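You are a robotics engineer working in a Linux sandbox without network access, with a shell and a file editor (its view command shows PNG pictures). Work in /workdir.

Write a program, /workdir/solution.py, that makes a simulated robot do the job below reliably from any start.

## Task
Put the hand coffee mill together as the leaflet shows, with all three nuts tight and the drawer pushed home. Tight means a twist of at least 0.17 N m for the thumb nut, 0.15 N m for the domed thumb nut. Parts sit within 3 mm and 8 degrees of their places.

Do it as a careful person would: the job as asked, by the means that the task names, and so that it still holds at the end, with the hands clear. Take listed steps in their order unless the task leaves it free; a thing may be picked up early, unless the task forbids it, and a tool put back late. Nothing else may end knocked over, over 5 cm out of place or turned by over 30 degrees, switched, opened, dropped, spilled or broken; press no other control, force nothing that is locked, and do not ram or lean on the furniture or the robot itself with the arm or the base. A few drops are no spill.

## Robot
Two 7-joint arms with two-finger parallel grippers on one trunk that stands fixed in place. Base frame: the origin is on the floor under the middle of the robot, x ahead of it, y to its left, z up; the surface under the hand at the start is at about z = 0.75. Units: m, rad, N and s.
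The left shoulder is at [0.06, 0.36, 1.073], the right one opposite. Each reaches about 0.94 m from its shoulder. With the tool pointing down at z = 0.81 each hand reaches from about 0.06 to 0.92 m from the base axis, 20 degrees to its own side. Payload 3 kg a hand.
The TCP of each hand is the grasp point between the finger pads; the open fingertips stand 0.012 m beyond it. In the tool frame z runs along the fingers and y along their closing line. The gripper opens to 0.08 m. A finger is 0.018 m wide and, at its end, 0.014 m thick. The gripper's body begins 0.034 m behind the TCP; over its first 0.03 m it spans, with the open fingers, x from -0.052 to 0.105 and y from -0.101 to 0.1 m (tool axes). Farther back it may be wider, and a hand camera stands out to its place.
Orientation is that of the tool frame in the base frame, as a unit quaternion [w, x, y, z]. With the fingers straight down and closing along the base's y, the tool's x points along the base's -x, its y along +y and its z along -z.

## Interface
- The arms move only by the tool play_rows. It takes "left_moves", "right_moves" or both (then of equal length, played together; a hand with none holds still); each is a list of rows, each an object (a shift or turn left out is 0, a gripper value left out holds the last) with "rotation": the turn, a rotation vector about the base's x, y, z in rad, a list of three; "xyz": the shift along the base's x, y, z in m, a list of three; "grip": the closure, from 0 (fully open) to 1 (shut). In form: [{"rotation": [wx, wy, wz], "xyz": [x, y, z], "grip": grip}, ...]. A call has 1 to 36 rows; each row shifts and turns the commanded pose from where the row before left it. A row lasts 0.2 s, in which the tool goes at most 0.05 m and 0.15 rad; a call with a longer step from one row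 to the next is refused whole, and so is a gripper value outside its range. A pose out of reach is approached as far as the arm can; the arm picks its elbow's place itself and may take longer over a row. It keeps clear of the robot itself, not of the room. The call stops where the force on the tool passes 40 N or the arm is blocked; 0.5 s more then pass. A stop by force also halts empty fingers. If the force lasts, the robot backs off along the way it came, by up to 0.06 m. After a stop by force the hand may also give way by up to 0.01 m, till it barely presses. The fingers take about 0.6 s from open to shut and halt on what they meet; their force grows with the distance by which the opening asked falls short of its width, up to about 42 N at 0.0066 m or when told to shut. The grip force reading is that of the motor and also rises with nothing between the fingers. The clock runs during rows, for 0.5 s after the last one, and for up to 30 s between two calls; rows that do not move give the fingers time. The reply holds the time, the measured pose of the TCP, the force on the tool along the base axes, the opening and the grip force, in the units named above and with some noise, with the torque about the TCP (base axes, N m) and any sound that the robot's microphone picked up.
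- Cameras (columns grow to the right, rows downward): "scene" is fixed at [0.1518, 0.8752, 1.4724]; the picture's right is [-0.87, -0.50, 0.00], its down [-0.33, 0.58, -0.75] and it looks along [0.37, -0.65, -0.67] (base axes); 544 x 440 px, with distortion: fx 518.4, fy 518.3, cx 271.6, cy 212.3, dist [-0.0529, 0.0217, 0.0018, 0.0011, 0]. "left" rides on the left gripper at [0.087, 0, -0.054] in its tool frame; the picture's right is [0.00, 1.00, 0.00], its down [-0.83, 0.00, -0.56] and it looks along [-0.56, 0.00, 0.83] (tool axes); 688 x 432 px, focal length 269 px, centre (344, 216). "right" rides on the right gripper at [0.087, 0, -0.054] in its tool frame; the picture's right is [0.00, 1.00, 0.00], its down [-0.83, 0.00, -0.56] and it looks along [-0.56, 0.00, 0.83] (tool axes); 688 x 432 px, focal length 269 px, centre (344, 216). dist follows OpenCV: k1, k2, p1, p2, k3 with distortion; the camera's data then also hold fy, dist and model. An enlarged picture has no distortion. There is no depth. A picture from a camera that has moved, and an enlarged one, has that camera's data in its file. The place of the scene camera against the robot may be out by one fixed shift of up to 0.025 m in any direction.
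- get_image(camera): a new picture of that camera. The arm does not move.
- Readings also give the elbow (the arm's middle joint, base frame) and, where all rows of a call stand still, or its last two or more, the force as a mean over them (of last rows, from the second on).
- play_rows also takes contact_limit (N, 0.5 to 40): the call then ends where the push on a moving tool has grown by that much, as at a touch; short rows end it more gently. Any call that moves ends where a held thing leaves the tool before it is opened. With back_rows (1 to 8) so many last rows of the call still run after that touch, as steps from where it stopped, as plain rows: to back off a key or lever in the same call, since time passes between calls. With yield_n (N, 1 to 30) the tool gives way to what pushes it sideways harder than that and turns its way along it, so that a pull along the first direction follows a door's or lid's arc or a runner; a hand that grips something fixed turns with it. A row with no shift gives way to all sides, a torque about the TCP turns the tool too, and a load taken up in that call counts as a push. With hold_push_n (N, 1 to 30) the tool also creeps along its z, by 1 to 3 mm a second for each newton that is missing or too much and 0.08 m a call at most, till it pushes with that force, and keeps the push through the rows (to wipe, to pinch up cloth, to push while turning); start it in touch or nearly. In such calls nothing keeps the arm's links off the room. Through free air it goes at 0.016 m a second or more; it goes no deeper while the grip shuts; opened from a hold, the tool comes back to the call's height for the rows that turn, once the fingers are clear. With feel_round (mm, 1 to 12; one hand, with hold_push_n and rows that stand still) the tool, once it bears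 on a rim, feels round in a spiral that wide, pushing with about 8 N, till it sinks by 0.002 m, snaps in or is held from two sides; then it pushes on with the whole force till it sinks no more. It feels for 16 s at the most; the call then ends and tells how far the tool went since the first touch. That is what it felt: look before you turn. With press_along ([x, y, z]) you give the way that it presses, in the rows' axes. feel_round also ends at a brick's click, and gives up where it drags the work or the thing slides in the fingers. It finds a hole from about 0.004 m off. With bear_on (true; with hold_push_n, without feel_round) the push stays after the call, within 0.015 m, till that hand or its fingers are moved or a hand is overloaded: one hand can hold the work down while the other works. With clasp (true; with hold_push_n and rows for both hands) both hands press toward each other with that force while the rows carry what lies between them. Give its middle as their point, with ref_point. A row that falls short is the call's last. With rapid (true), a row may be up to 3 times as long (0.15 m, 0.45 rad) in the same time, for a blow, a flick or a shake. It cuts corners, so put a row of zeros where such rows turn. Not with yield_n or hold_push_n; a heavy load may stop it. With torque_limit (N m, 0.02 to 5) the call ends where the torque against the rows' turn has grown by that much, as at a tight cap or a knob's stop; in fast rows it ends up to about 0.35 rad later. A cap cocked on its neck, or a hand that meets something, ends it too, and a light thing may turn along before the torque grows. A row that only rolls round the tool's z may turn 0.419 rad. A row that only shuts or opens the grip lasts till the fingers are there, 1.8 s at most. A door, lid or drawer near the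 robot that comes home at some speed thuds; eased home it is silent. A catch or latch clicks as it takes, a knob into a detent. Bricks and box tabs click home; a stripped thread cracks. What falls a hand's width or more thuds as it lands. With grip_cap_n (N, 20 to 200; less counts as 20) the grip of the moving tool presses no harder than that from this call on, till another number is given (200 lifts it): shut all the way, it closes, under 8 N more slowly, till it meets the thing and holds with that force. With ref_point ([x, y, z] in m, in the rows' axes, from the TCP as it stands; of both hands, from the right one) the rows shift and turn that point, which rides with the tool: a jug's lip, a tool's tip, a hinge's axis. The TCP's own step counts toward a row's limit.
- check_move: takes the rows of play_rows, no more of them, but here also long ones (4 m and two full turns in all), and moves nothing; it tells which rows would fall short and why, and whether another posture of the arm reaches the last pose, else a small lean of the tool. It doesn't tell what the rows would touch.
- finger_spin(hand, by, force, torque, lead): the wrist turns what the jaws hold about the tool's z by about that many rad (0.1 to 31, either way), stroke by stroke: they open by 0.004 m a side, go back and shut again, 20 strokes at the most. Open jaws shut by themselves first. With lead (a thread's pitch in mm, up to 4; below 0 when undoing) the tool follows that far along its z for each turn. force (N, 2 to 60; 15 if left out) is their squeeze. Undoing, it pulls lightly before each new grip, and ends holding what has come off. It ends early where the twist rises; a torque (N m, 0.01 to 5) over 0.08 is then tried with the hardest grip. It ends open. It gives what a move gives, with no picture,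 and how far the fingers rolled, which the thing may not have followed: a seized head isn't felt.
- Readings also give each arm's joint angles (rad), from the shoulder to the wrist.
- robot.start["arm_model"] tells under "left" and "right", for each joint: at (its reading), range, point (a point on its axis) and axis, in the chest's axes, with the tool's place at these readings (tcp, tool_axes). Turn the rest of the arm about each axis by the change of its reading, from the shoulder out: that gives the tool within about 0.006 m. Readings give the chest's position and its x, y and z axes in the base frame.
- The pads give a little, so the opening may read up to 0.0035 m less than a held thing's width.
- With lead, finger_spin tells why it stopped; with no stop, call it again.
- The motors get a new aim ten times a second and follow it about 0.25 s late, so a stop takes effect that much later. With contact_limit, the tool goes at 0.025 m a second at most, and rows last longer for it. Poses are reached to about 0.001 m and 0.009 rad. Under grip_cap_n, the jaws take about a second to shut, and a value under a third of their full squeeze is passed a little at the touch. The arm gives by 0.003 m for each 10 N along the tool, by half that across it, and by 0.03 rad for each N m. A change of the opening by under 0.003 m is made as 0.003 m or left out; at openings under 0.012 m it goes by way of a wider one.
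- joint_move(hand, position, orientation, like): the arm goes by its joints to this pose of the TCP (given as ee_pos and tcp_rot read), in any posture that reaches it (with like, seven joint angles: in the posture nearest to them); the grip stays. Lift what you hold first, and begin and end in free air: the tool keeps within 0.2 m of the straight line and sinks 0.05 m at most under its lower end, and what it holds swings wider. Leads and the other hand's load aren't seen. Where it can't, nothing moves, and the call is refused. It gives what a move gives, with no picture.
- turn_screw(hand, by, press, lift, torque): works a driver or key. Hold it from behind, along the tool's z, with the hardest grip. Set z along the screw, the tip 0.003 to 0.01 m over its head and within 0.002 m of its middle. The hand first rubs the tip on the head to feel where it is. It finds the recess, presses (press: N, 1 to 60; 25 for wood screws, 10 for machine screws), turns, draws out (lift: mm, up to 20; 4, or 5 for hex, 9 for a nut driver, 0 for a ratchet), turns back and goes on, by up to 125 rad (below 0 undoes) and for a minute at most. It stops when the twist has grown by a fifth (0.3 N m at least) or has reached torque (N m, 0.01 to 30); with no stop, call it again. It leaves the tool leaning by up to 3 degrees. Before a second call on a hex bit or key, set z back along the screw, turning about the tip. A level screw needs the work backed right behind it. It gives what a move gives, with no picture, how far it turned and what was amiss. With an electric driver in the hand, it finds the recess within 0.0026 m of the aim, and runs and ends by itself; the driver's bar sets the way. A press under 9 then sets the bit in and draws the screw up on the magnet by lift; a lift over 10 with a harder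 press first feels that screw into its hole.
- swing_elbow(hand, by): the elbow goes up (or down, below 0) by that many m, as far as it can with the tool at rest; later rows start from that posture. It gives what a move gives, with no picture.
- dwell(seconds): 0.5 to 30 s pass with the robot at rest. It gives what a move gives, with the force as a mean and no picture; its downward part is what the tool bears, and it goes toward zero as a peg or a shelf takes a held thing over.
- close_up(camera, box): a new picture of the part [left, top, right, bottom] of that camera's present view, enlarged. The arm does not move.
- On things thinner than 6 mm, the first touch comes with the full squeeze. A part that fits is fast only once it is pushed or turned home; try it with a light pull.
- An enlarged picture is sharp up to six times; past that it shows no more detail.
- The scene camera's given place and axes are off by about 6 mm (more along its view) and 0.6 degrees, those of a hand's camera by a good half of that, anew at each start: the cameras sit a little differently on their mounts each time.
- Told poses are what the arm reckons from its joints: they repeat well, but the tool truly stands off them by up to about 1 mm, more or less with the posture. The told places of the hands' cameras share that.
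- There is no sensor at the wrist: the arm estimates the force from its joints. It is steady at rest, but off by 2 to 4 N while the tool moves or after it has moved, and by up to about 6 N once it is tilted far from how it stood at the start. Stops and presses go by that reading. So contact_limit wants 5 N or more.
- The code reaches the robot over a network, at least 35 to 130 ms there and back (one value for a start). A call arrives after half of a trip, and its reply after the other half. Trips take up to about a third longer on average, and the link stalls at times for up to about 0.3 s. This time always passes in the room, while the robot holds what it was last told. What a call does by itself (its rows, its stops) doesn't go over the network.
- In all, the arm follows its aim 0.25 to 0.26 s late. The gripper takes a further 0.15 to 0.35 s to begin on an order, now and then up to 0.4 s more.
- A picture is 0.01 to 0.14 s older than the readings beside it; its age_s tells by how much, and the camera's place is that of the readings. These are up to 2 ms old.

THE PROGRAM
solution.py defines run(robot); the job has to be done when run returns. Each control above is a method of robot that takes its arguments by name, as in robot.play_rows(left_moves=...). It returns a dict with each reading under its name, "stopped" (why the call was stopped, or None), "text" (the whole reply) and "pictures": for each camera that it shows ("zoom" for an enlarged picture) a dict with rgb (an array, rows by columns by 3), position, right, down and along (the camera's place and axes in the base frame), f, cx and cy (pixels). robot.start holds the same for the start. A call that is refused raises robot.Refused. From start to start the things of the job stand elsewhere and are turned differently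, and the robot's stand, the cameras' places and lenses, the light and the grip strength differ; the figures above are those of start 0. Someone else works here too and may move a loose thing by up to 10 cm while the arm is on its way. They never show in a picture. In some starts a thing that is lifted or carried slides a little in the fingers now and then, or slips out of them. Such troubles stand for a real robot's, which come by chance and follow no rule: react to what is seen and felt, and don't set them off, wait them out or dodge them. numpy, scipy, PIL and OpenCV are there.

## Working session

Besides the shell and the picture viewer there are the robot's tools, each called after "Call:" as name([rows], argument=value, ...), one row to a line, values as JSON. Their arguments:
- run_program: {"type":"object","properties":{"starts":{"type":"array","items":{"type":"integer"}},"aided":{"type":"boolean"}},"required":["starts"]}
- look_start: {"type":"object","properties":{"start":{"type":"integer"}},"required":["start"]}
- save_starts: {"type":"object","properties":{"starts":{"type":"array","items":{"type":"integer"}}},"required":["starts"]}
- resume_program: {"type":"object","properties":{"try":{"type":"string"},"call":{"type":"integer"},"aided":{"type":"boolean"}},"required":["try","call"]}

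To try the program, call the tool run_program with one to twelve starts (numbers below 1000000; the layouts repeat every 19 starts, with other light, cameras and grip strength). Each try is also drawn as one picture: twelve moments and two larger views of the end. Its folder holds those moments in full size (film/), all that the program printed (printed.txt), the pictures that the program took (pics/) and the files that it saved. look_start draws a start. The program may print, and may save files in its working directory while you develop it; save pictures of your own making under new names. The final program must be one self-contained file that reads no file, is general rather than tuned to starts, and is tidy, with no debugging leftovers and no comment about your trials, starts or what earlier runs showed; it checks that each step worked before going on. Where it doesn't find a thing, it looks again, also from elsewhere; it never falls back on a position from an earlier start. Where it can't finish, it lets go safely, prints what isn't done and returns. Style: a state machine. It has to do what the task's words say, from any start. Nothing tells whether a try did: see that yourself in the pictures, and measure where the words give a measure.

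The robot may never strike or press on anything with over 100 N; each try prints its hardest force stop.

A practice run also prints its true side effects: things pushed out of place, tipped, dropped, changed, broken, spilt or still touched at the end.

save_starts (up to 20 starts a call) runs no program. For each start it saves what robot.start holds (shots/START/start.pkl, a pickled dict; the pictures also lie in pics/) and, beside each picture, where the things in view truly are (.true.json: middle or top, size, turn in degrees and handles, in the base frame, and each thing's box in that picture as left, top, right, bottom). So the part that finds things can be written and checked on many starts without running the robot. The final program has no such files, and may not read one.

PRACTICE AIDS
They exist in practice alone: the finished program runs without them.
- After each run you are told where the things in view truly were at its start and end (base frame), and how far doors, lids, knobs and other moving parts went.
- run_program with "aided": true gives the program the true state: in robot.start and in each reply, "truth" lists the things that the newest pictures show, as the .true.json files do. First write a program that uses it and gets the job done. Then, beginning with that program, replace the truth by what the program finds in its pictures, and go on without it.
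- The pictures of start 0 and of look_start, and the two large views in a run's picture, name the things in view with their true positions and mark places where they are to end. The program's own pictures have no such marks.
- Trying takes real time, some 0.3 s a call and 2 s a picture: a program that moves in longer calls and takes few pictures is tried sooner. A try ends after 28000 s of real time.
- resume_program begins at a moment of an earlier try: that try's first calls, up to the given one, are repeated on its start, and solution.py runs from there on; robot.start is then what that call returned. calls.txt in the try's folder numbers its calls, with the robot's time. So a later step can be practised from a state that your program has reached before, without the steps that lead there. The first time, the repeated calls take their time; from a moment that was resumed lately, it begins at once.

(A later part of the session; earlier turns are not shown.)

```bash
cd /workdir; cat dev/f_plan.py
```

```text
# --------------------------------------------------------------------------- planning

LEANS = (0, 0.3, -0.3, 0.55, -0.5, 0.8)
HOVER = 45 * MM             # how far over a grasp the hand stops to look
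RISE = 20 * MM              # how far it rises with a part that it has taken, or from one that it has let go
SKIM = 1.2 * MM             # how near the fingertips go to what a part lies on
LEAST_ROOM, AMPLE_ROOM = 3 * MM, 15 * MM
TO_TAKE, TO_LET_GO = 13 * MM, 9 * MM        # how much wider than a part the fingers open
SCREW_OPENING = 33 * MM
DRAWER_LANE = np.array([[(-48, -220, 5), (48, -64, 60)]]) * MM
STAND_OFF = 0.1             # from how far the second hand comes in to stop the crank

# A hand's hold on a part: the tool's pose in the part's axes, and the width between the fingers.
Hold = namedtuple("Hold", "arm part grip width")
# A part's way from a hold to a goal, which is its entry on the mill or else a place on the table.
Move = namedtuple("Move", "hold goal fitting")


def lowest(shape, frame):
    return (shape.cloud @ frame[2, :3]).min() + frame[2, 3]


def grasps(part, frame, fitting):
    """The grips on a part that lies at a frame, as (cost, grip, width), the cheapest first."""
    found, floor = [], lowest(part.shape, frame) + SKIM
    for number, pinch in enumerate(part.pinches):
        if fitting and not pinch.fits:
            continue
        if pinch.closings is not None:
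            closings = [frame[:3, :3] @ closing for closing in pinch.closings]
        elif abs(frame[2, 2]) > 0.95:
            closings = [frame[:3, :3] @ level(2 * math.pi * k / ROUND) for k in range(ROUND)]
        else:
            closings = [side * unit(np.cross(frame[:3, 2], Z)) for side in (-1, 1)]
        x, y, z = carry(frame, np.array(pinch.centre) * MM)
        for closing, lean, deeper in product(closings, LEANS, (0, 4)):
            tip = z - (pinch.depth + deeper) * MM
            if abs(closing[2]) < 0.3 and not (deeper and (tip < floor - 2 * MM or frame[2, 2] > 0.95)):
                tool = stance((x, y, max(tip, floor) + tip_drop(lean)), math.atan2(-closing[0], closing[1]), lean)
                found.append(((12 * abs(lean) + 0.5 * number) * MM, inverse(frame) @ tool, pinch.width * MM))
    return sorted(found, key=lambda entry: entry[0])


def straddles(part, frame, tool, width):
    """Whether the open hand can come down over a part and close on nothing but the place meant."""
    cloud = carry(inverse(tool) @ frame, part.shape.cloud)
    return (gap_to_boxes(cloud, finger_boxes(width + 1.5 * MM), MM) > 0
            and gap_to_boxes(cloud, HULL, 4 * MM) > 2.5 * MM
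            and all(gap_to_boxes(cloud - tool[2, :3] * rise, finger_boxes(min(width + TO_TAKE, SPAN)), MM) > 0.3 * MM
                    for rise in (0, 10 * MM, 25 * MM)))


def toppled(shape, rotation, axis):
    """How a shape that is let go in this orientation comes to lie, rolling about a level axis; None if in doubt."""
    angles = np.radians(np.arange(-120, 121, 2))
    ups = np.array([rotation.T @ turn(-axis * angle) @ Z for angle in angles])
    heights = -((shape.cloud - shape.cloud.mean(0)) @ ups.T).min(0)
    ends = []
    for i in (len(angles) // 2 - 2, len(angles) // 2 + 2):
        while 0 < i < len(angles) - 1 and min(heights[i - 1], heights[i + 1]) < heights[i]:
            i += 1 if heights[i + 1] < heights[i - 1] else -1
        ends.append(angles[i])
    return turn(axis * ends[0]) @ rotation if abs(ends[0] - ends[1]) < 0.05 and abs(ends[0]) < 0.7 else None


def covered(points, cloud, margin):
    """Which points lie beside a cloud, seen from above, and not much higher than it."""
    near = cKDTree(cloud[:, :2]).query(points[:, :2], distance_upper_bound=margin)[0] < margin
    return near & (points[:, 2] < cloud[:, 2].max() + 0.06)


def longest_run(flags):
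    """The start and the length of the longest run of true flags round a circle."""
    best = (0, 0)
    for start in range(len(flags)):
        length = next((k for k in range(len(flags)) if not flags[(start + k) % len(flags)]), len(flags))
        best = max(best, (length, start))
    return best[::-1]


class Bench:
    """What is known of the table top, and the ways that the arms can take over it."""

    def __init__(self, left, right):
        self.left, self.right = self.arms = left, right
        self.parts = mill_parts()
        self.case, self.spindle, self.ring, self.hopper, *self.nuts, self.collar, self.crank, self.dome, self.drawer = \
            self.parts
        self.fixed = np.zeros((0, 3))       # everything on the table that is no part of the mill

    def cloud(self, *without):
        there = (part for part in self.parts if part.known or part.mounted)
        return np.vstack([self.fixed, *(part.cloud for part in there if part not in without)])

    def loose(self):
        return [part for part in self.parts if part.known and not part.mounted and part is not self.case]

    def raise_skyline(self, points):
        """Takes those points of a relief for fixed things that lie on no known part."""
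        for part in self.parts:
            if part.known:
                points = points[~covered(points, part.cloud, 20 * MM)]
        self.fixed = skyline(points)

    def note(self, part, frame):
        """Takes note of where a part lies; what was taken for a fixed thing there is that part."""
        if part is self.case:
            self.place_case(frame)
        part.frame, part.known = frame, True
        self.fixed = self.fixed[~covered(self.fixed, part.cloud, 12 * MM)]

    def place_case(self, frame):
        for part in self.parts:
            if part.mounted:
                part.frame = frame @ inverse(self.case.frame) @ part.frame
        self.case.frame = frame

    def entries(self, part):
        """The poses, all alike, in which a part can enter the mill."""
        first, count = self.case.frame @ part.entry, part.symmetry
        if part is self.crank:
            first, count = pose(first[:3, 3], yaw=yaw_of(self.spindle.frame)), 4
        return [first @ pose(yaw=2 * math.pi * k / count) for k in range(count)]

    def way(self, part):
        return self.case.frame[:3, :3] @ part.way

    # ---- taking and placing

    @staticmethod
    def ease(arm, tools, opening, cloud):
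        """A score for the room and the reach of an arm at the first of these tool poses; None if it lacks either."""
        gap = room(tools[0], opening, cloud)
        if gap < LEAST_ROOM:
            return None
        slack = 0.6
        for tool in tools:
            joints = arm.solve(tool)
            if joints is None or arm.forearm_room(joints, cloud) < AMPLE_ROOM:
                return None
            slack = min(slack, arm.slack(joints))
        return min(gap, AMPLE_ROOM) + 10 * MM * slack

    def taking(self, hold, frame, cloud):
        tool = frame @ hold.grip
        tried = any(apart(tool, other) < 5 * MM and np.allclose(tool, other, atol=0.2) for other in hold.part.spoilt)
        if tried or not straddles(hold.part, frame, tool, hold.width):
            return None
        return self.ease(hold.arm, [tool, shifted(tool, Z * HOVER)], min(hold.width + TO_TAKE, SPAN), cloud)

    def landing(self, hold, cloud, scores):
        """The best entry for a held part, with its score; scores keeps what was worked out before."""
        back, best = self.way(hold.part) * hold.part.gates[0] * MM, (None, None)
        for entry in self.entries(hold.part):
            tool = entry @ hold.grip
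            key = (hold.arm.side, *np.round(tool[:3] * [30, 30, 30, 1000]).astype(int).flat)
            if key not in scores:
                tools = [tool, shifted(tool, back), shifted(tool, back + Z * 0.03)]
                lane = all(room(shifted(tool, way), hold.width, cloud) > LEAST_ROOM for way in (back, Z * RISE))
                scores[key] = self.ease(hold.arm, tools, hold.width + TO_LET_GO, cloud) if lane else None
            if scores[key] is not None and (best[0] is None or scores[key] > best[0]):
                best = scores[key], entry
        return best

    def direct(self, arm, part, frame, scores, any_will_do=False):
        """The best move that takes a part from a frame straight onto the mill, if there is one."""
        cloud, best = self.cloud(part), (-math.inf, None)
        for cost, grip, width in grasps(part, frame, True):
            if 2 * (AMPLE_ROOM + 6 * MM) - cost <= best[0] or (any_will_do and best[1]):
                break
            hold = Hold(arm, part, grip, width)
            there, entry = self.landing(hold, cloud, scores)
            here = None if there is None else self.taking(hold, frame, cloud)
            if here is not None:
                swing = abs(wrap(heading_of(entry @ grip) - heading_of(frame @ grip)))
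                best = max(best, (here + there - cost - 0.3 * MM * swing, Move(hold, entry, True)), key=lambda e: e[0])
        return best[1]

    def free_spots(self, near, cloud):
        """A few places on the table, well apart, with much room about them and not far from a point."""
        grid = np.array(list(product(np.arange(0.38, 0.72, 0.02), np.arange(-0.1, 0.66, 0.02))))
        gaps = cKDTree(cloud[:, :2]).query(grid)[0]
        spots = []
        for i in np.argsort(0.12 * np.linalg.norm(grid - near[:2], axis=1) - np.minimum(gaps, 0.16)):
            if len(spots) < 4 and all(np.linalg.norm(grid[i] - spot) > 0.09 for spot in spots):
                spots.append(grid[i])
        return spots

    @staticmethod
    def lay_down(hold):
        """The lean at which a held part is best put on the table, and how it then comes to lie at heading 0."""
        shape, up, best = hold.part.shape, hold.grip[2, :3], (math.inf, None, None)
        for lean in (math.atan2(up[0], -up[2]), *np.arange(-0.45, 0.96, 0.07)):
            tool = stance((0, 0, 0), 0, lean)
            frame = tool @ inverse(hold.grip)
            floor = lowest(shape, frame)
            clear = carry(tool, HULL_CORNERS)[:, 2].min() - floor > 4 * MM and -tip_drop(lean) - floor > -1.5 * MM
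            lying = toppled(shape, frame[:3, :3], Y) if clear and abs(lean) < 1.1 else None
            if lying is not None:
                tilt = math.acos(np.clip(abs(lying[2, 2]) if hold.part.reversible else lying[2, 2], -1, 1))
                cost = tilt + 0.4 * np.linalg.norm(turn_between(frame, lying))
                best = min(best, (cost, lean, lying), key=lambda entry: entry[0])
        return best

    def set_downs(self, hold, spots, cloud, heading):
        """Places on the table for a held part, as (its pose when let go, its pose at rest)."""
        _, lean, lying = self.lay_down(hold)
        shape = hold.part.shape
        for spot, swing in product(spots if lean is not None else (), sorted(np.arange(-6, 6) * math.pi / 6, key=abs)):
            poses = []
            for frame in (stance((0, 0, 0), 0, lean) @ inverse(hold.grip), pose(rotation=lying)):
                frame = pose(yaw=heading + swing) @ frame
                poses.append(shifted(frame, [*spot - hold.part.middle(frame)[:2], TABLE - lowest(shape, frame)]))
            tool = poses[0] @ hold.grip
            if (gap_to_boxes(carry(inverse(poses[0]), cloud), shape.bounds[None]) > AMPLE_ROOM
                    and self.ease(hold.arm, [tool, shifted(tool, Z * HOVER)], hold.width + TO_LET_GO, cloud)):
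                yield poses

    def staged(self, arm, part, frame, scores):
        """A move that puts a part on the table more upright, or else where it can be taken straight to the mill."""
        cloud, options = self.cloud(part), []
        for cost, grip, width in grasps(part, frame, False):
            hold = Hold(arm, part, grip, width)
            ease = self.taking(hold, frame, cloud)
            if ease is not None:
                options.append((cost - ease + 0.05 * self.lay_down(hold)[0], hold))
        spots = self.free_spots(part.middle(frame), cloud)
        for _, hold in sorted(options, key=lambda entry: entry[0])[:6]:
            for goal, lying in islice(self.set_downs(hold, spots, cloud, heading_of(frame @ hold.grip)), 16):
                if (tilt_of(lying) < tilt_of(frame) - 0.5
                        or any(self.direct(other, part, lying, scores, True) for other in self.arms)):
                    return Move(hold, goal, False)
        return None

    def aside(self, arm, part):
        """A move that takes a loose part to a free place."""
        cloud = self.cloud(part)
        spots = self.free_spots(part.middle(), self.cloud())
        for _, grip, width in grasps(part, part.frame, False):
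            hold = Hold(arm, part, grip, width)
            if self.taking(hold, part.frame, cloud):
                for goal, _ in self.set_downs(hold, spots, cloud, heading_of(part.frame @ grip)):
                    return Move(hold, goal, False)
        return None

    def built(self, part):
        """A cloud over the fixed things and over the mill as it will stand when a part's turn comes."""
        frame, earlier = self.case.frame, self.parts[1:self.parts.index(part)]
        near = self.fixed[np.linalg.norm(self.fixed - frame[:3, 3], axis=1) < 0.7]
        return np.vstack([near, self.case.cloud, *(carry(frame @ one.entry, one.shape.cloud) for one in earlier)])

    def barred(self, part):
        """Whether the growing mill will keep both hands from a part where it lies."""
        def free(cloud):
            return any(self.taking(Hold(arm, part, grip, width), part.frame, cloud) for arm in self.arms
                       for _, grip, width in grasps(part, part.frame, False))

        return apart(part.frame, self.case.frame) < 0.3 and not free(self.built(part)) and free(self.fixed)

    def moves(self, part):
        """Moves that bring a part nearer to its place, the better kinds first; None for a kind that has none."""
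        loose, scores = [other for other in self.loose() if other is not part], {}
        if part in (self.spindle, self.hopper):
            for other, arm in product(filter(self.barred, loose), self.arms):
                yield self.aside(arm, other)
        for kind, arm in product((self.direct, self.staged), self.arms):
            yield kind(arm, part, part.frame, scores)
        for other in sorted(loose, key=lambda other: np.linalg.norm(other.middle() - part.middle())):
            if min(np.linalg.norm(other.middle() - one.middle()) for one in (part, self.case)) < 0.2:
                yield self.aside(self.left, other)

    # ---- screwing and pushing

    @staticmethod
    def screw_tool(part, position, heading):
        pinch = part.pinches[0]
        return stance(position + Z * ((pinch.centre[2] - pinch.depth) * MM + tip_drop(0)), heading)

    def window(self, part, cloud, need=6 * MM):
        """The heading at which a stroke on a nut begins, and how far it can go from there."""
        home = carry(self.case.frame @ part.entry, -Z * part.rest_of_way * MM)
        step, flags = 2 * math.pi / 42, []
        for k in range(42):
            tool = self.screw_tool(part, home, -k * step)
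            flags.append(room(tool, SCREW_OPENING, cloud) > need and self.left.solve(tool) is not None)
        start, length = longest_run(flags)
        sweep = min((length - 1) * step, 1.8)
        return -(start + (length - 1) / 2) * step + sweep / 2, sweep

    def brake(self, cloud, avoid=None):
        """A pose in which the right hand's shut fingers stand in the way of the crank's knob, and the domed nut's
        window beside that hand."""
        centre = carry(self.case.frame, Z * 0.168)
        towards = self.right.bearing(centre) + math.pi
        for aside, lean in product((0, 0.4, -0.4, 0.8, -0.8, 1.2), (-1.0, -0.8)):
            side = towards + aside
            tool = stance(centre + 0.085 * level(side) + Z * tip_drop(lean), side + math.pi, lean)
            clear = avoid is None or abs(wrap(side - avoid)) > 0.5
            if clear and self.ease(self.right, [tool, tool @ pose(-Z * STAND_OFF)], 0, cloud):
                other = self.right.cloud(tool, self.right.solve(tool), 0)
                other = other[other[:, 2] > centre[2] + 0.02]
                start, sweep = self.window(self.dome, np.vstack([cloud, other]), 22 * MM)
                if sweep > 0.85:
                    return tool, side, start, sweep
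        return None

    def pusher(self, cloud):
        """An arm, and the pose in which its shut fingers touch the knob of the drawer when that is home."""
        knob = self.case.frame @ self.drawer.entry @ seat(0, self.drawer.rest_of_way - 26.8, 19.5)
        back = self.way(self.drawer) * (self.drawer.rest_of_way + 12) * MM
        for arm, lean in product((self.left, self.right), (-0.45, 0.85)):
            tool = stance((0, 0, 0), -math.copysign(math.pi / 2, lean), lean)
            tool = knob @ shifted(tool, -carry(tool, (math.copysign(9.3, lean) * MM, 0, 12 * MM)))
            tools = [tool, shifted(tool, back), shifted(tool, back + Z * HOVER)]
            if self.ease(arm, tools, 0, cloud) and room(tools[1], 0, cloud) > LEAST_ROOM:
                return arm, tool
        return None

    # ---- the case's place

    def can_land(self, part):
        """Whether some hold on the upright part would bring it onto the mill when its turn comes."""
        cloud, upright, scores = self.built(part), pose(Z * TABLE), {}
        return any(self.landing(Hold(arm, part, grip, width), cloud, scores)[0] for arm in self.arms
                   for _, grip, width in grasps(part, upright, True) if straddles(part, upright, upright @ grip, width))

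    def workable(self, frame):
        """Whether every later step has room and is within reach with the case at this frame."""
        if gap_to_boxes(carry(inverse(frame), self.fixed), DRAWER_LANE) < 8 * MM:
            return False
        before, self.case.frame = self.case.frame, frame
        answer = (all(self.window(nut, self.built(nut))[1] > 0.85 for nut in self.nuts)
                  and self.pusher(self.built(self.drawer)) and self.brake(self.built(self.crank))
                  and all(self.can_land(part) for part in (self.drawer, self.ring, self.hopper))
                  and not any(self.barred(part) for part in self.loose()))
        self.case.frame = before
        return bool(answer)

    def relocation(self):
        """The least move that brings the bare case to a workable place."""
        case, cloud = self.case, self.cloud(self.case)
        holds = [Hold(self.left, case, grip, width) for _, grip, width in grasps(case, case.frame, False)]
        holds = list(islice((hold for hold in holds if self.taking(hold, case.frame, cloud)), 8))
        others, outline = cKDTree(cloud[:, :2]), case.shape.cloud[case.shape.cloud[:, 2] == 0][::3]
        steps = np.arange(-0.33, 0.34, 0.03)
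        options = product(steps, steps, np.radians(np.arange(-180, 180, 15)))
        for dx, dy, swing in sorted(options, key=lambda option: math.hypot(*option[:2]) + 0.06 * abs(option[2])):
            goal = pose(case.frame[:3, 3] + (dx, dy, 0), yaw=yaw_of(case.frame) + swing)
            if (goal[0, 3] < 0.38 or not 0 < goal[1, 3] < 0.5
                    or others.query(carry(goal, outline)[:, :2], distance_upper_bound=0.03)[0].min() < 0.022):
                continue
            if self.workable(goal) and all(self.workable(shifted(goal, 0.008 * way)) for way in (X, Y, -Y)):
                for hold in holds:
                    tool = goal @ hold.grip
                    if self.ease(self.left, [tool, shifted(tool, Z * HOVER)], hold.width + TO_LET_GO, cloud):
                        return Move(hold, goal, False)
        return None

    # ---- ways through the air

    def viewpoints(self, arm, target, distance, heading, opening, *without):
        """Tool poses whose camera has a point in plain sight from this distance, near a heading."""
        cloud = self.cloud()
        for aside, lean in product(sorted(np.arange(-8, 8) * math.pi / 8, key=abs), (0, 0.3, -0.3)):
            tool = stance((0, 0, 0), heading + aside, lean)
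            tool = shifted(tool, target - carry(tool @ CAMERA, Z * distance))
            eye = (tool @ CAMERA)[:3, 3]
            if (gap_to_rod(self.cloud(*without), target + 0.03 * unit(eye - target), eye, 0.01) > 0
                    and room(tool, opening, cloud, 1) > AMPLE_ROOM and self.ease(arm, [tool], opening, cloud)):
                yield tool

    def route(self, arm, goal, opening, cloud, hold):
        """Poses that lead an arm over everything to a goal; a load is kept low. None if the arm cannot follow."""
        def clear(tool):
            if room(tool, opening, cloud, 1) < (AMPLE_ROOM if hold else 22 * MM):
                return False
            if hold is None:
                return tool[2, 3] > TABLE + 0.035
            frame, shape = tool @ inverse(hold.grip), hold.part.shape
            return (lowest(shape, frame) > TABLE + 12 * MM
                    and gap_to_boxes(carry(inverse(frame), cloud), shape.bounds[None]) > 12 * MM)

        start = arm.tool
        short = wrap(heading_of(goal) - heading_of(start))
        for swing in (short, short - math.copysign(2 * math.pi, short)):
            poses = [start, *between(start, goal, swing, 0.03)]
            if arm.track(poses[1:]) is None:
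                continue
            heights = [min(start[2, 3], goal[2, 3]) if hold else tool[2, 3] for tool in poses]
            for i, tool in enumerate(poses):
                while heights[i] < TABLE + 0.5 and not clear(shifted(tool, Z * (heights[i] - tool[2, 3]))):
                    heights[i] += 0.008
            heights = np.array([max(heights[max(i - 1, 0):i + 2]) for i in range(len(poses))])
            heights[[0, -1]] = np.maximum(heights[[0, -1]], (start[2, 3], goal[2, 3]))
            heights = np.minimum(np.maximum.accumulate(heights), np.maximum.accumulate(heights[::-1])[::-1])
            way = [start]
            for tool in (*(shifted(tool, Z * (z - tool[2, 3])) for tool, z in zip(poses, heights)), goal):
                if not np.allclose(tool, way[-1], atol=1e-5):
                    way += between(way[-1], tool, stride=0.045 if len(way) > 1 else 0.02)
            track = arm.track(way[1:])
            if track is not None and all(arm.forearm_room(joints, cloud) > 0 for joints in track[::2]):
                return way[1:] if not track or abs(track[-1][2]) < 1.1 else None
        return None
```

```bash
cd /workdir; cat dev/g_crew.py
```

```text
# --------------------------------------------------------------------------- getting about and looking

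PARKING = {"left": stance((0.35, 0.55, 1.15), 0), "right": stance((0.35, -0.45, 1.15), 0)}
# Where the left camera looks down on the table from: its place, and the hand's heading and lean.
STATIONS = [*(((0.5, y, 1.2), 0, 0.46) for y in (0.55, 0.25, -0.05)),
            *(((0.62, y, 1.2), y - 0.4 - math.pi, 0.85) for y in (-0.03, 0.25, 0.55))]
TABLE_TOP = np.array([[0.2, -0.3], [1.0, 0.85]])

# How far a pose may be out along and about the base's axes, by what is known of it.
LYING = (0.005, 0.005, 0.001, 0.003, 0.003, 0.08)
ANYHOW = (0.003, 0.003, 0.003, 0.04, 0.04, 0.04)
ON_AXIS = (0.0004, 0.0004, 0.003, 0.01, 0.01, 0.04)
MOUNT = (0.004, 0.004, 0.004, 0.006, 0.006, 0.006)
DISTINCT = 0.35                 # see distinctness
GLIMPSED, SEEN = 0.3, 0.45      # the share of its edges by which a part counts as found from afar, and close by


def upright(frame):
    return pose((*frame[:2, 3], TABLE), yaw=yaw_of(frame))


def distinctness(shape, views, frame):
    """How much better the views bear out a shape at a frame than just beside it; one view alone counts for less."""
    beside = [support(laid([shape], views, shifted(frame, 5 * MM * level(angle)))) for angle in (0.4, 2.5, 4.6)]
    showing = sum(view.shows(carry(frame, shape.points[::9])).mean() > 0.3 for view in views)
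    return (support(laid([shape], views, frame)) - np.mean(beside)) * min(showing / 2, 1)


def tint_factor(part, view, frame, white):
    tint = view.tint(part.shape, frame, white)
    return None if tint is None else math.exp(-(np.linalg.norm(tint - part.tint) / 0.45) ** 4)


class Crew:
    """The two arms at the bench: how they get about, and how they find and measure the parts."""

    def __init__(self, robot):
        self.bench = Bench(Arm(robot, "left"), Arm(robot, "right"))
        self.hold = None
        self.opening, self.square = opening_shape(), square_shape()

    def other(self, arm):
        return self.bench.right if arm is self.bench.left else self.bench.left

    # ---- getting about

    def travel(self, arm, goal, opening=None):
        """Takes an arm over everything to a goal; if it cannot simply follow, it changes its posture high up."""
        hold = self.hold if self.hold and self.hold.arm is arm else None
        other = self.other(arm)
        cloud = np.vstack([self.bench.cloud(hold and hold.part), other.cloud(other.tool, other.joints, other.opening)])

        def way_to(target):
            return self.bench.route(arm, target, max(arm.opening, opening or 0), cloud, hold)

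        def aloft(tool):
            out = (tool[:3, 3] - arm.pivots[0]) * (1, 1, 0)
            return pose(arm.pivots[0] + unit(out) * np.clip(np.linalg.norm(out), 0.42, 0.52) + Z * 0.04, tool[:3, :3])

        way = way_to(goal)
        if way is None:
            up, joints = way_to(aloft(arm.tool)), arm.solve(aloft(goal))
            if up is not None and joints is not None:
                arm.follow(up)
                arm.swing_to(aloft(goal), joints)
                way = way_to(goal)
        if way is None:
            raise Setback(f"the {arm.side} arm finds no way")
        arm.follow(way, opening)
        arm.raise_elbow()
        if apart(arm.tool, goal) > 8 * MM:
            raise Setback(f"the {arm.side} arm fell short")

    def park(self, arm):
        if apart(arm.tool, PARKING[arm.side]) > 0.02:
            self.travel(arm, PARKING[arm.side])

    def call_in(self, arm):
        """Makes an arm ready for close work."""
        self.park(self.other(arm))
        if not arm.calibrated:
            self.calibrate(arm, self.circle_case(arm), [self.bench.case.frame])

    # ---- pictures

    def screened(self, view):
        view.screens[1:] = [(part.shape, part.frame) for part in self.bench.parts if part.known]
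        return view

    def look(self, arm, points=None):
        if self.hold:
            self.hold.part.frame = self.hold.arm.tool @ inverse(self.hold.grip)
        return self.screened(arm.look(points))

    def look_from(self, arm, tools, points=None):
        """A view from the first of these tool poses; None if there is none."""
        for tool in islice(tools, 1):
            self.travel(arm, tool, SPAN)
            return self.look(arm, points)
        return None

    def tour(self, steps):
        """For each station, the views from these steps beside it."""
        arm, groups = self.bench.left, []
        self.park(self.bench.right)
        for place, heading, lean in STATIONS:
            tool = stance((0, 0, 0), heading, lean)
            tool = shifted(tool, place - (tool @ CAMERA)[:3, 3])
            groups.append([self.look_from(arm, [shifted(tool, step)]) for step in steps])
        return groups

    # ---- the case

    def circle_case(self, arm):
        """Close views of the case from each side that the arm can reach."""
        case, views = self.bench.case, []
        mill = [part for part in self.bench.parts if part.mounted or part is case]
        bearing = arm.bearing(case.frame[:3, 3])
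        asides = sorted(wrap(yaw_of(case.frame) - bearing + k * math.pi / 2 - 0.7 * arm.handed) for k in range(4))
        for aside in asides[::int(arm.handed)]:
            heading = bearing + aside + 0.7 * arm.handed
            tools = self.bench.viewpoints(arm, carry(case.frame, Z * 0.07), 0.28, heading, SPAN, *mill)
            views.append(self.look_from(arm, tools, case.corners()))
        return [view for view in views if view]

    def calibrate(self, arm, views, guesses, reach=0.012):
        """Works out together how a camera sits on its hand and where the case stands, near one of some guesses."""
        case = self.bench.case

        def fit(guess):
            def place(numbers):
                frame, mount = nudged(guess, numbers[:6]), nudged(arm.mount, numbers[6:])
                return [(view, case.shape, inverse(view.told @ mount) @ frame) for view in views]

            numbers, met = adjust(place, np.zeros(12), (0.01, 0.01, 0.002, 0.002, 0.002, 0.05, *MOUNT), reach)
            return met, nudged(guess, numbers[:6]), nudged(arm.mount, numbers[6:])

        fits = [fit(upright(guess)) for guess in guesses if len(views) > 1]
        met, frame, mount = max(fits, key=lambda entry: entry[0], default=(0, None, None))
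        if met < GLIMPSED:
            case.known = False
            raise Setback("the case is not to be seen")
        arm.mount, arm.calibrated = mount, True
        self.bench.note(case, frame)
        for view in views:
            view.camera = view.told @ mount

    def orient_case(self, views):
        """Of the case's four sides, finds the one with the drawer's opening."""
        case = self.bench.case
        frames = [case.frame @ pose(yaw=k * math.pi / 2) for k in range(4)]
        tops = [support(laid([case.shape], views, frame)) for frame in frames[:2]]
        fronts = frames[int(np.argmax(tops))::2]
        self.bench.note(case, max(fronts, key=lambda frame: (matches(laid([self.opening], views, frame)) - 0.3).sum()))

    def sight_case(self, arm):
        """Measures the case afresh from where the hand is."""
        case = self.bench.case
        view = self.look(arm, case.corners())
        for reach in (3 * MM, 12 * MM):
            frame, met = locate([case.shape, self.opening], [view], upright(case.frame), LYING, reach)
            if met > SEEN:
                self.bench.place_case(frame)
                return
        case.known = False
        raise Setback("the case is not where it was seen")

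    def sight_square(self, arm):
        """Measures where the spindle's upper end stands, and how its square is turned."""
        spindle = self.bench.spindle
        guess = pose(carry(self.bench.case.frame @ spindle.entry, Z * SQUARE * MM), yaw=yaw_of(spindle.frame))
        view = self.look(arm, guess[:3, 3] + 0.018 * np.vstack([np.eye(3), -np.eye(3)]))
        view.screens = [screen for screen in view.screens if screen[0] is not spindle.shape]
        fits = [locate([self.square], [view], guess @ pose(yaw=yaw), (0.002, 0.002, 0.0003, 0, 0, 0.3), 4 * MM)
                for yaw in np.radians((0, 22, 45, 67))]
        frame, met = max(fits, key=lambda fit: fit[1])
        spindle.frame = (frame if met > GLIMPSED else guess) @ pose(-Z * SQUARE * MM)

    # ---- the other parts

    def sight(self, arm, part, leeway, reaches=(4 * MM, 10 * MM)):
        """Measures a part afresh from where the hand is."""
        view = self.look(arm, part.corners(9 * MM))
        for reach in reaches:
            frame, met = locate([part.shape], [view], part.frame, np.array(leeway) * reach / reaches[0], reach)
            if met > SEEN:
                part.frame = frame
                return True
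        return False

    def gauge(self):
        """Measures how the held part sits between the fingers."""
        arm, part = self.hold.arm, self.hold.part
        if not self.sight(arm, part, ANYHOW):
            raise Setback(f"the {part.name} does not sit in the fingers as it should")
        self.hold = self.hold._replace(grip=inverse(part.frame) @ arm.tool)

    def spot(self, part, views, white, places, most=8):
        """Where views from afar may show a part, as (score, frame), the likeliest first.

        Each place is a way of lying, the height of a surface and an area on it.
        """
        def rated(score, frame, seen_in):
            factors = [tint_factor(part, view, frame, white) for view in seen_in]
            return score * max((factor for factor in factors if factor is not None), default=0), frame

        taken = cKDTree(np.vstack([np.zeros((1, 3)), *(one.cloud for one in self.bench.parts if one.known)]))
        found = [rated(*entry, [view]) for view in map(self.screened, views) for place in places
                 for entry in scan(view, *place)]
        frames = []
        for _, frame in sorted(found, key=lambda entry: -entry[0]):
            solid = carry(frame, part.shape.cloud[::7])
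            free = (taken.query(solid[solid[:, 2] > solid[:, 2].min() + 3 * MM])[0] < 3 * MM).mean() < 0.04
            if free and not any(apart(frame, other) < 8 * MM and np.allclose(frame, other, atol=0.3) for other in frames):
                frames.append(frame)
            if len(frames) == most:
                break
        fits = [locate([part.shape], views, frame, LYING, 6 * MM)[0] for frame in frames]
        return sorted((rated(distinctness(part.shape, views, frame), frame, views) for frame in fits),
                      key=lambda entry: -entry[0])

    def examine(self, part, frame):
        """Looks closely, from two sides, whether a part lies at a frame, and takes note of it if so."""
        target, distance = part.middle(frame), 0.15 + 0.7 * np.ptp(part.shape.bounds, axis=0).max()
        part.frame = frame
        for arm in self.bench.arms:
            headings = arm.bearing(target) + np.array([0.7, -0.9]) * -arm.handed
            stands = [list(islice(self.bench.viewpoints(arm, target, distance, one, SPAN), 1)) for one in headings]
            if all(stands):
                self.call_in(arm)
                views = [self.look_from(arm, tools, part.corners(0.015)) for tools in stands]
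                frame, met = locate([part.shape], views, frame, (0.006, 0.006, 0.002, 0.05, 0.05, 0.2), 8 * MM)
                if met * max(tint_factor(part, view, frame, arm.white) or 0 for view in views) > SEEN:
                    self.bench.note(part, frame)
                break
        return part.known

    def confirm(self, part, spots):
        return any(self.examine(part, frame) for score, frame in spots[:3] if score > DISTINCT / 3)

    def search(self, part, views, area):
        """Looks for a part in these views, lying in any way on the table or on the case."""
        case = self.bench.case
        places = [(rest, TABLE, area) for rest in part.rests]
        if np.ptp(part.shape.bounds, axis=0).max() < 0.13:
            places += [(rest, TABLE + LID * MM, case.frame[:2, 3] + [[-0.096], [0.096]]) for rest in part.rests]
        return self.confirm(part, self.spot(part, views, self.bench.left.white, places, 14))

    def search_near(self, part):
        """Looks for a part round the place where it was last."""
        arm, last = self.bench.left, np.array([*part.middle()[:2], TABLE])
        self.call_in(arm)
        views = []
        for aside, lean in ((0.6, 0.45), (-2.4, 0.6)):
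            tool = stance((0, 0, 0), arm.bearing(last) + aside, lean)
            tools = (shifted(tool, last + Z * 0.36 - back * level(arm.bearing(last)) - (tool @ CAMERA)[:3, 3])
                     for back in np.arange(0, 0.3, 0.04))
            views.append(self.look_from(arm, (one for one in tools if self.bench.ease(arm, [one], SPAN, self.bench.cloud()))))
        return self.search(part, [view for view in views if view], last[:2] + [[-0.216], [0.216]])

    def find_case(self, views):
        """Finds the case in views from the stations, then measures it, and the camera, close by."""
        arm, case = self.bench.left, self.bench.case
        mill = [part for part in self.bench.parts if part.mounted]
        for part in mill:
            part.known = False
        spots = self.spot(case, views, arm.white, [(case.rests[0], TABLE, TABLE_TOP)], 5)
        for part in mill:
            part.known = True
        self.calibrate(arm, views, [frame for _, frame in spots[:3]])
        self.orient_case(views)

    def survey(self):
        """Finds the parts, the largest first, and the relief of everything else on the table."""
        bench, arm = self.bench, self.bench.left
        groups = self.tour((0 * X, 0.07 * X, 0.07 * Y))
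        firsts = [group[0] for group in groups]
        self.find_case(firsts)
        self.measure_case()
        for view in (view for group in groups for view in group):
            view.camera = view.told @ arm.mount
        points = np.vstack([relief(group) for group in groups])
        bench.raise_skyline(points)
        for part in (bench.drawer, bench.hopper, bench.crank, bench.ring, bench.spindle, bench.collar, *bench.nuts,
                     bench.dome):
            spots = self.spot(part, firsts, arm.white, [(part.rests[0], TABLE, TABLE_TOP)])
            if spots and spots[0][0] > DISTINCT:
                bench.note(part, spots[0][1])
            elif not self.confirm(part, spots):
                part.frame = None
        bench.raise_skyline(points)

    def measure_case(self):
        views = self.circle_case(self.bench.left)
        self.calibrate(self.bench.left, views, [self.bench.case.frame], 6 * MM)
        self.orient_case(views)
```

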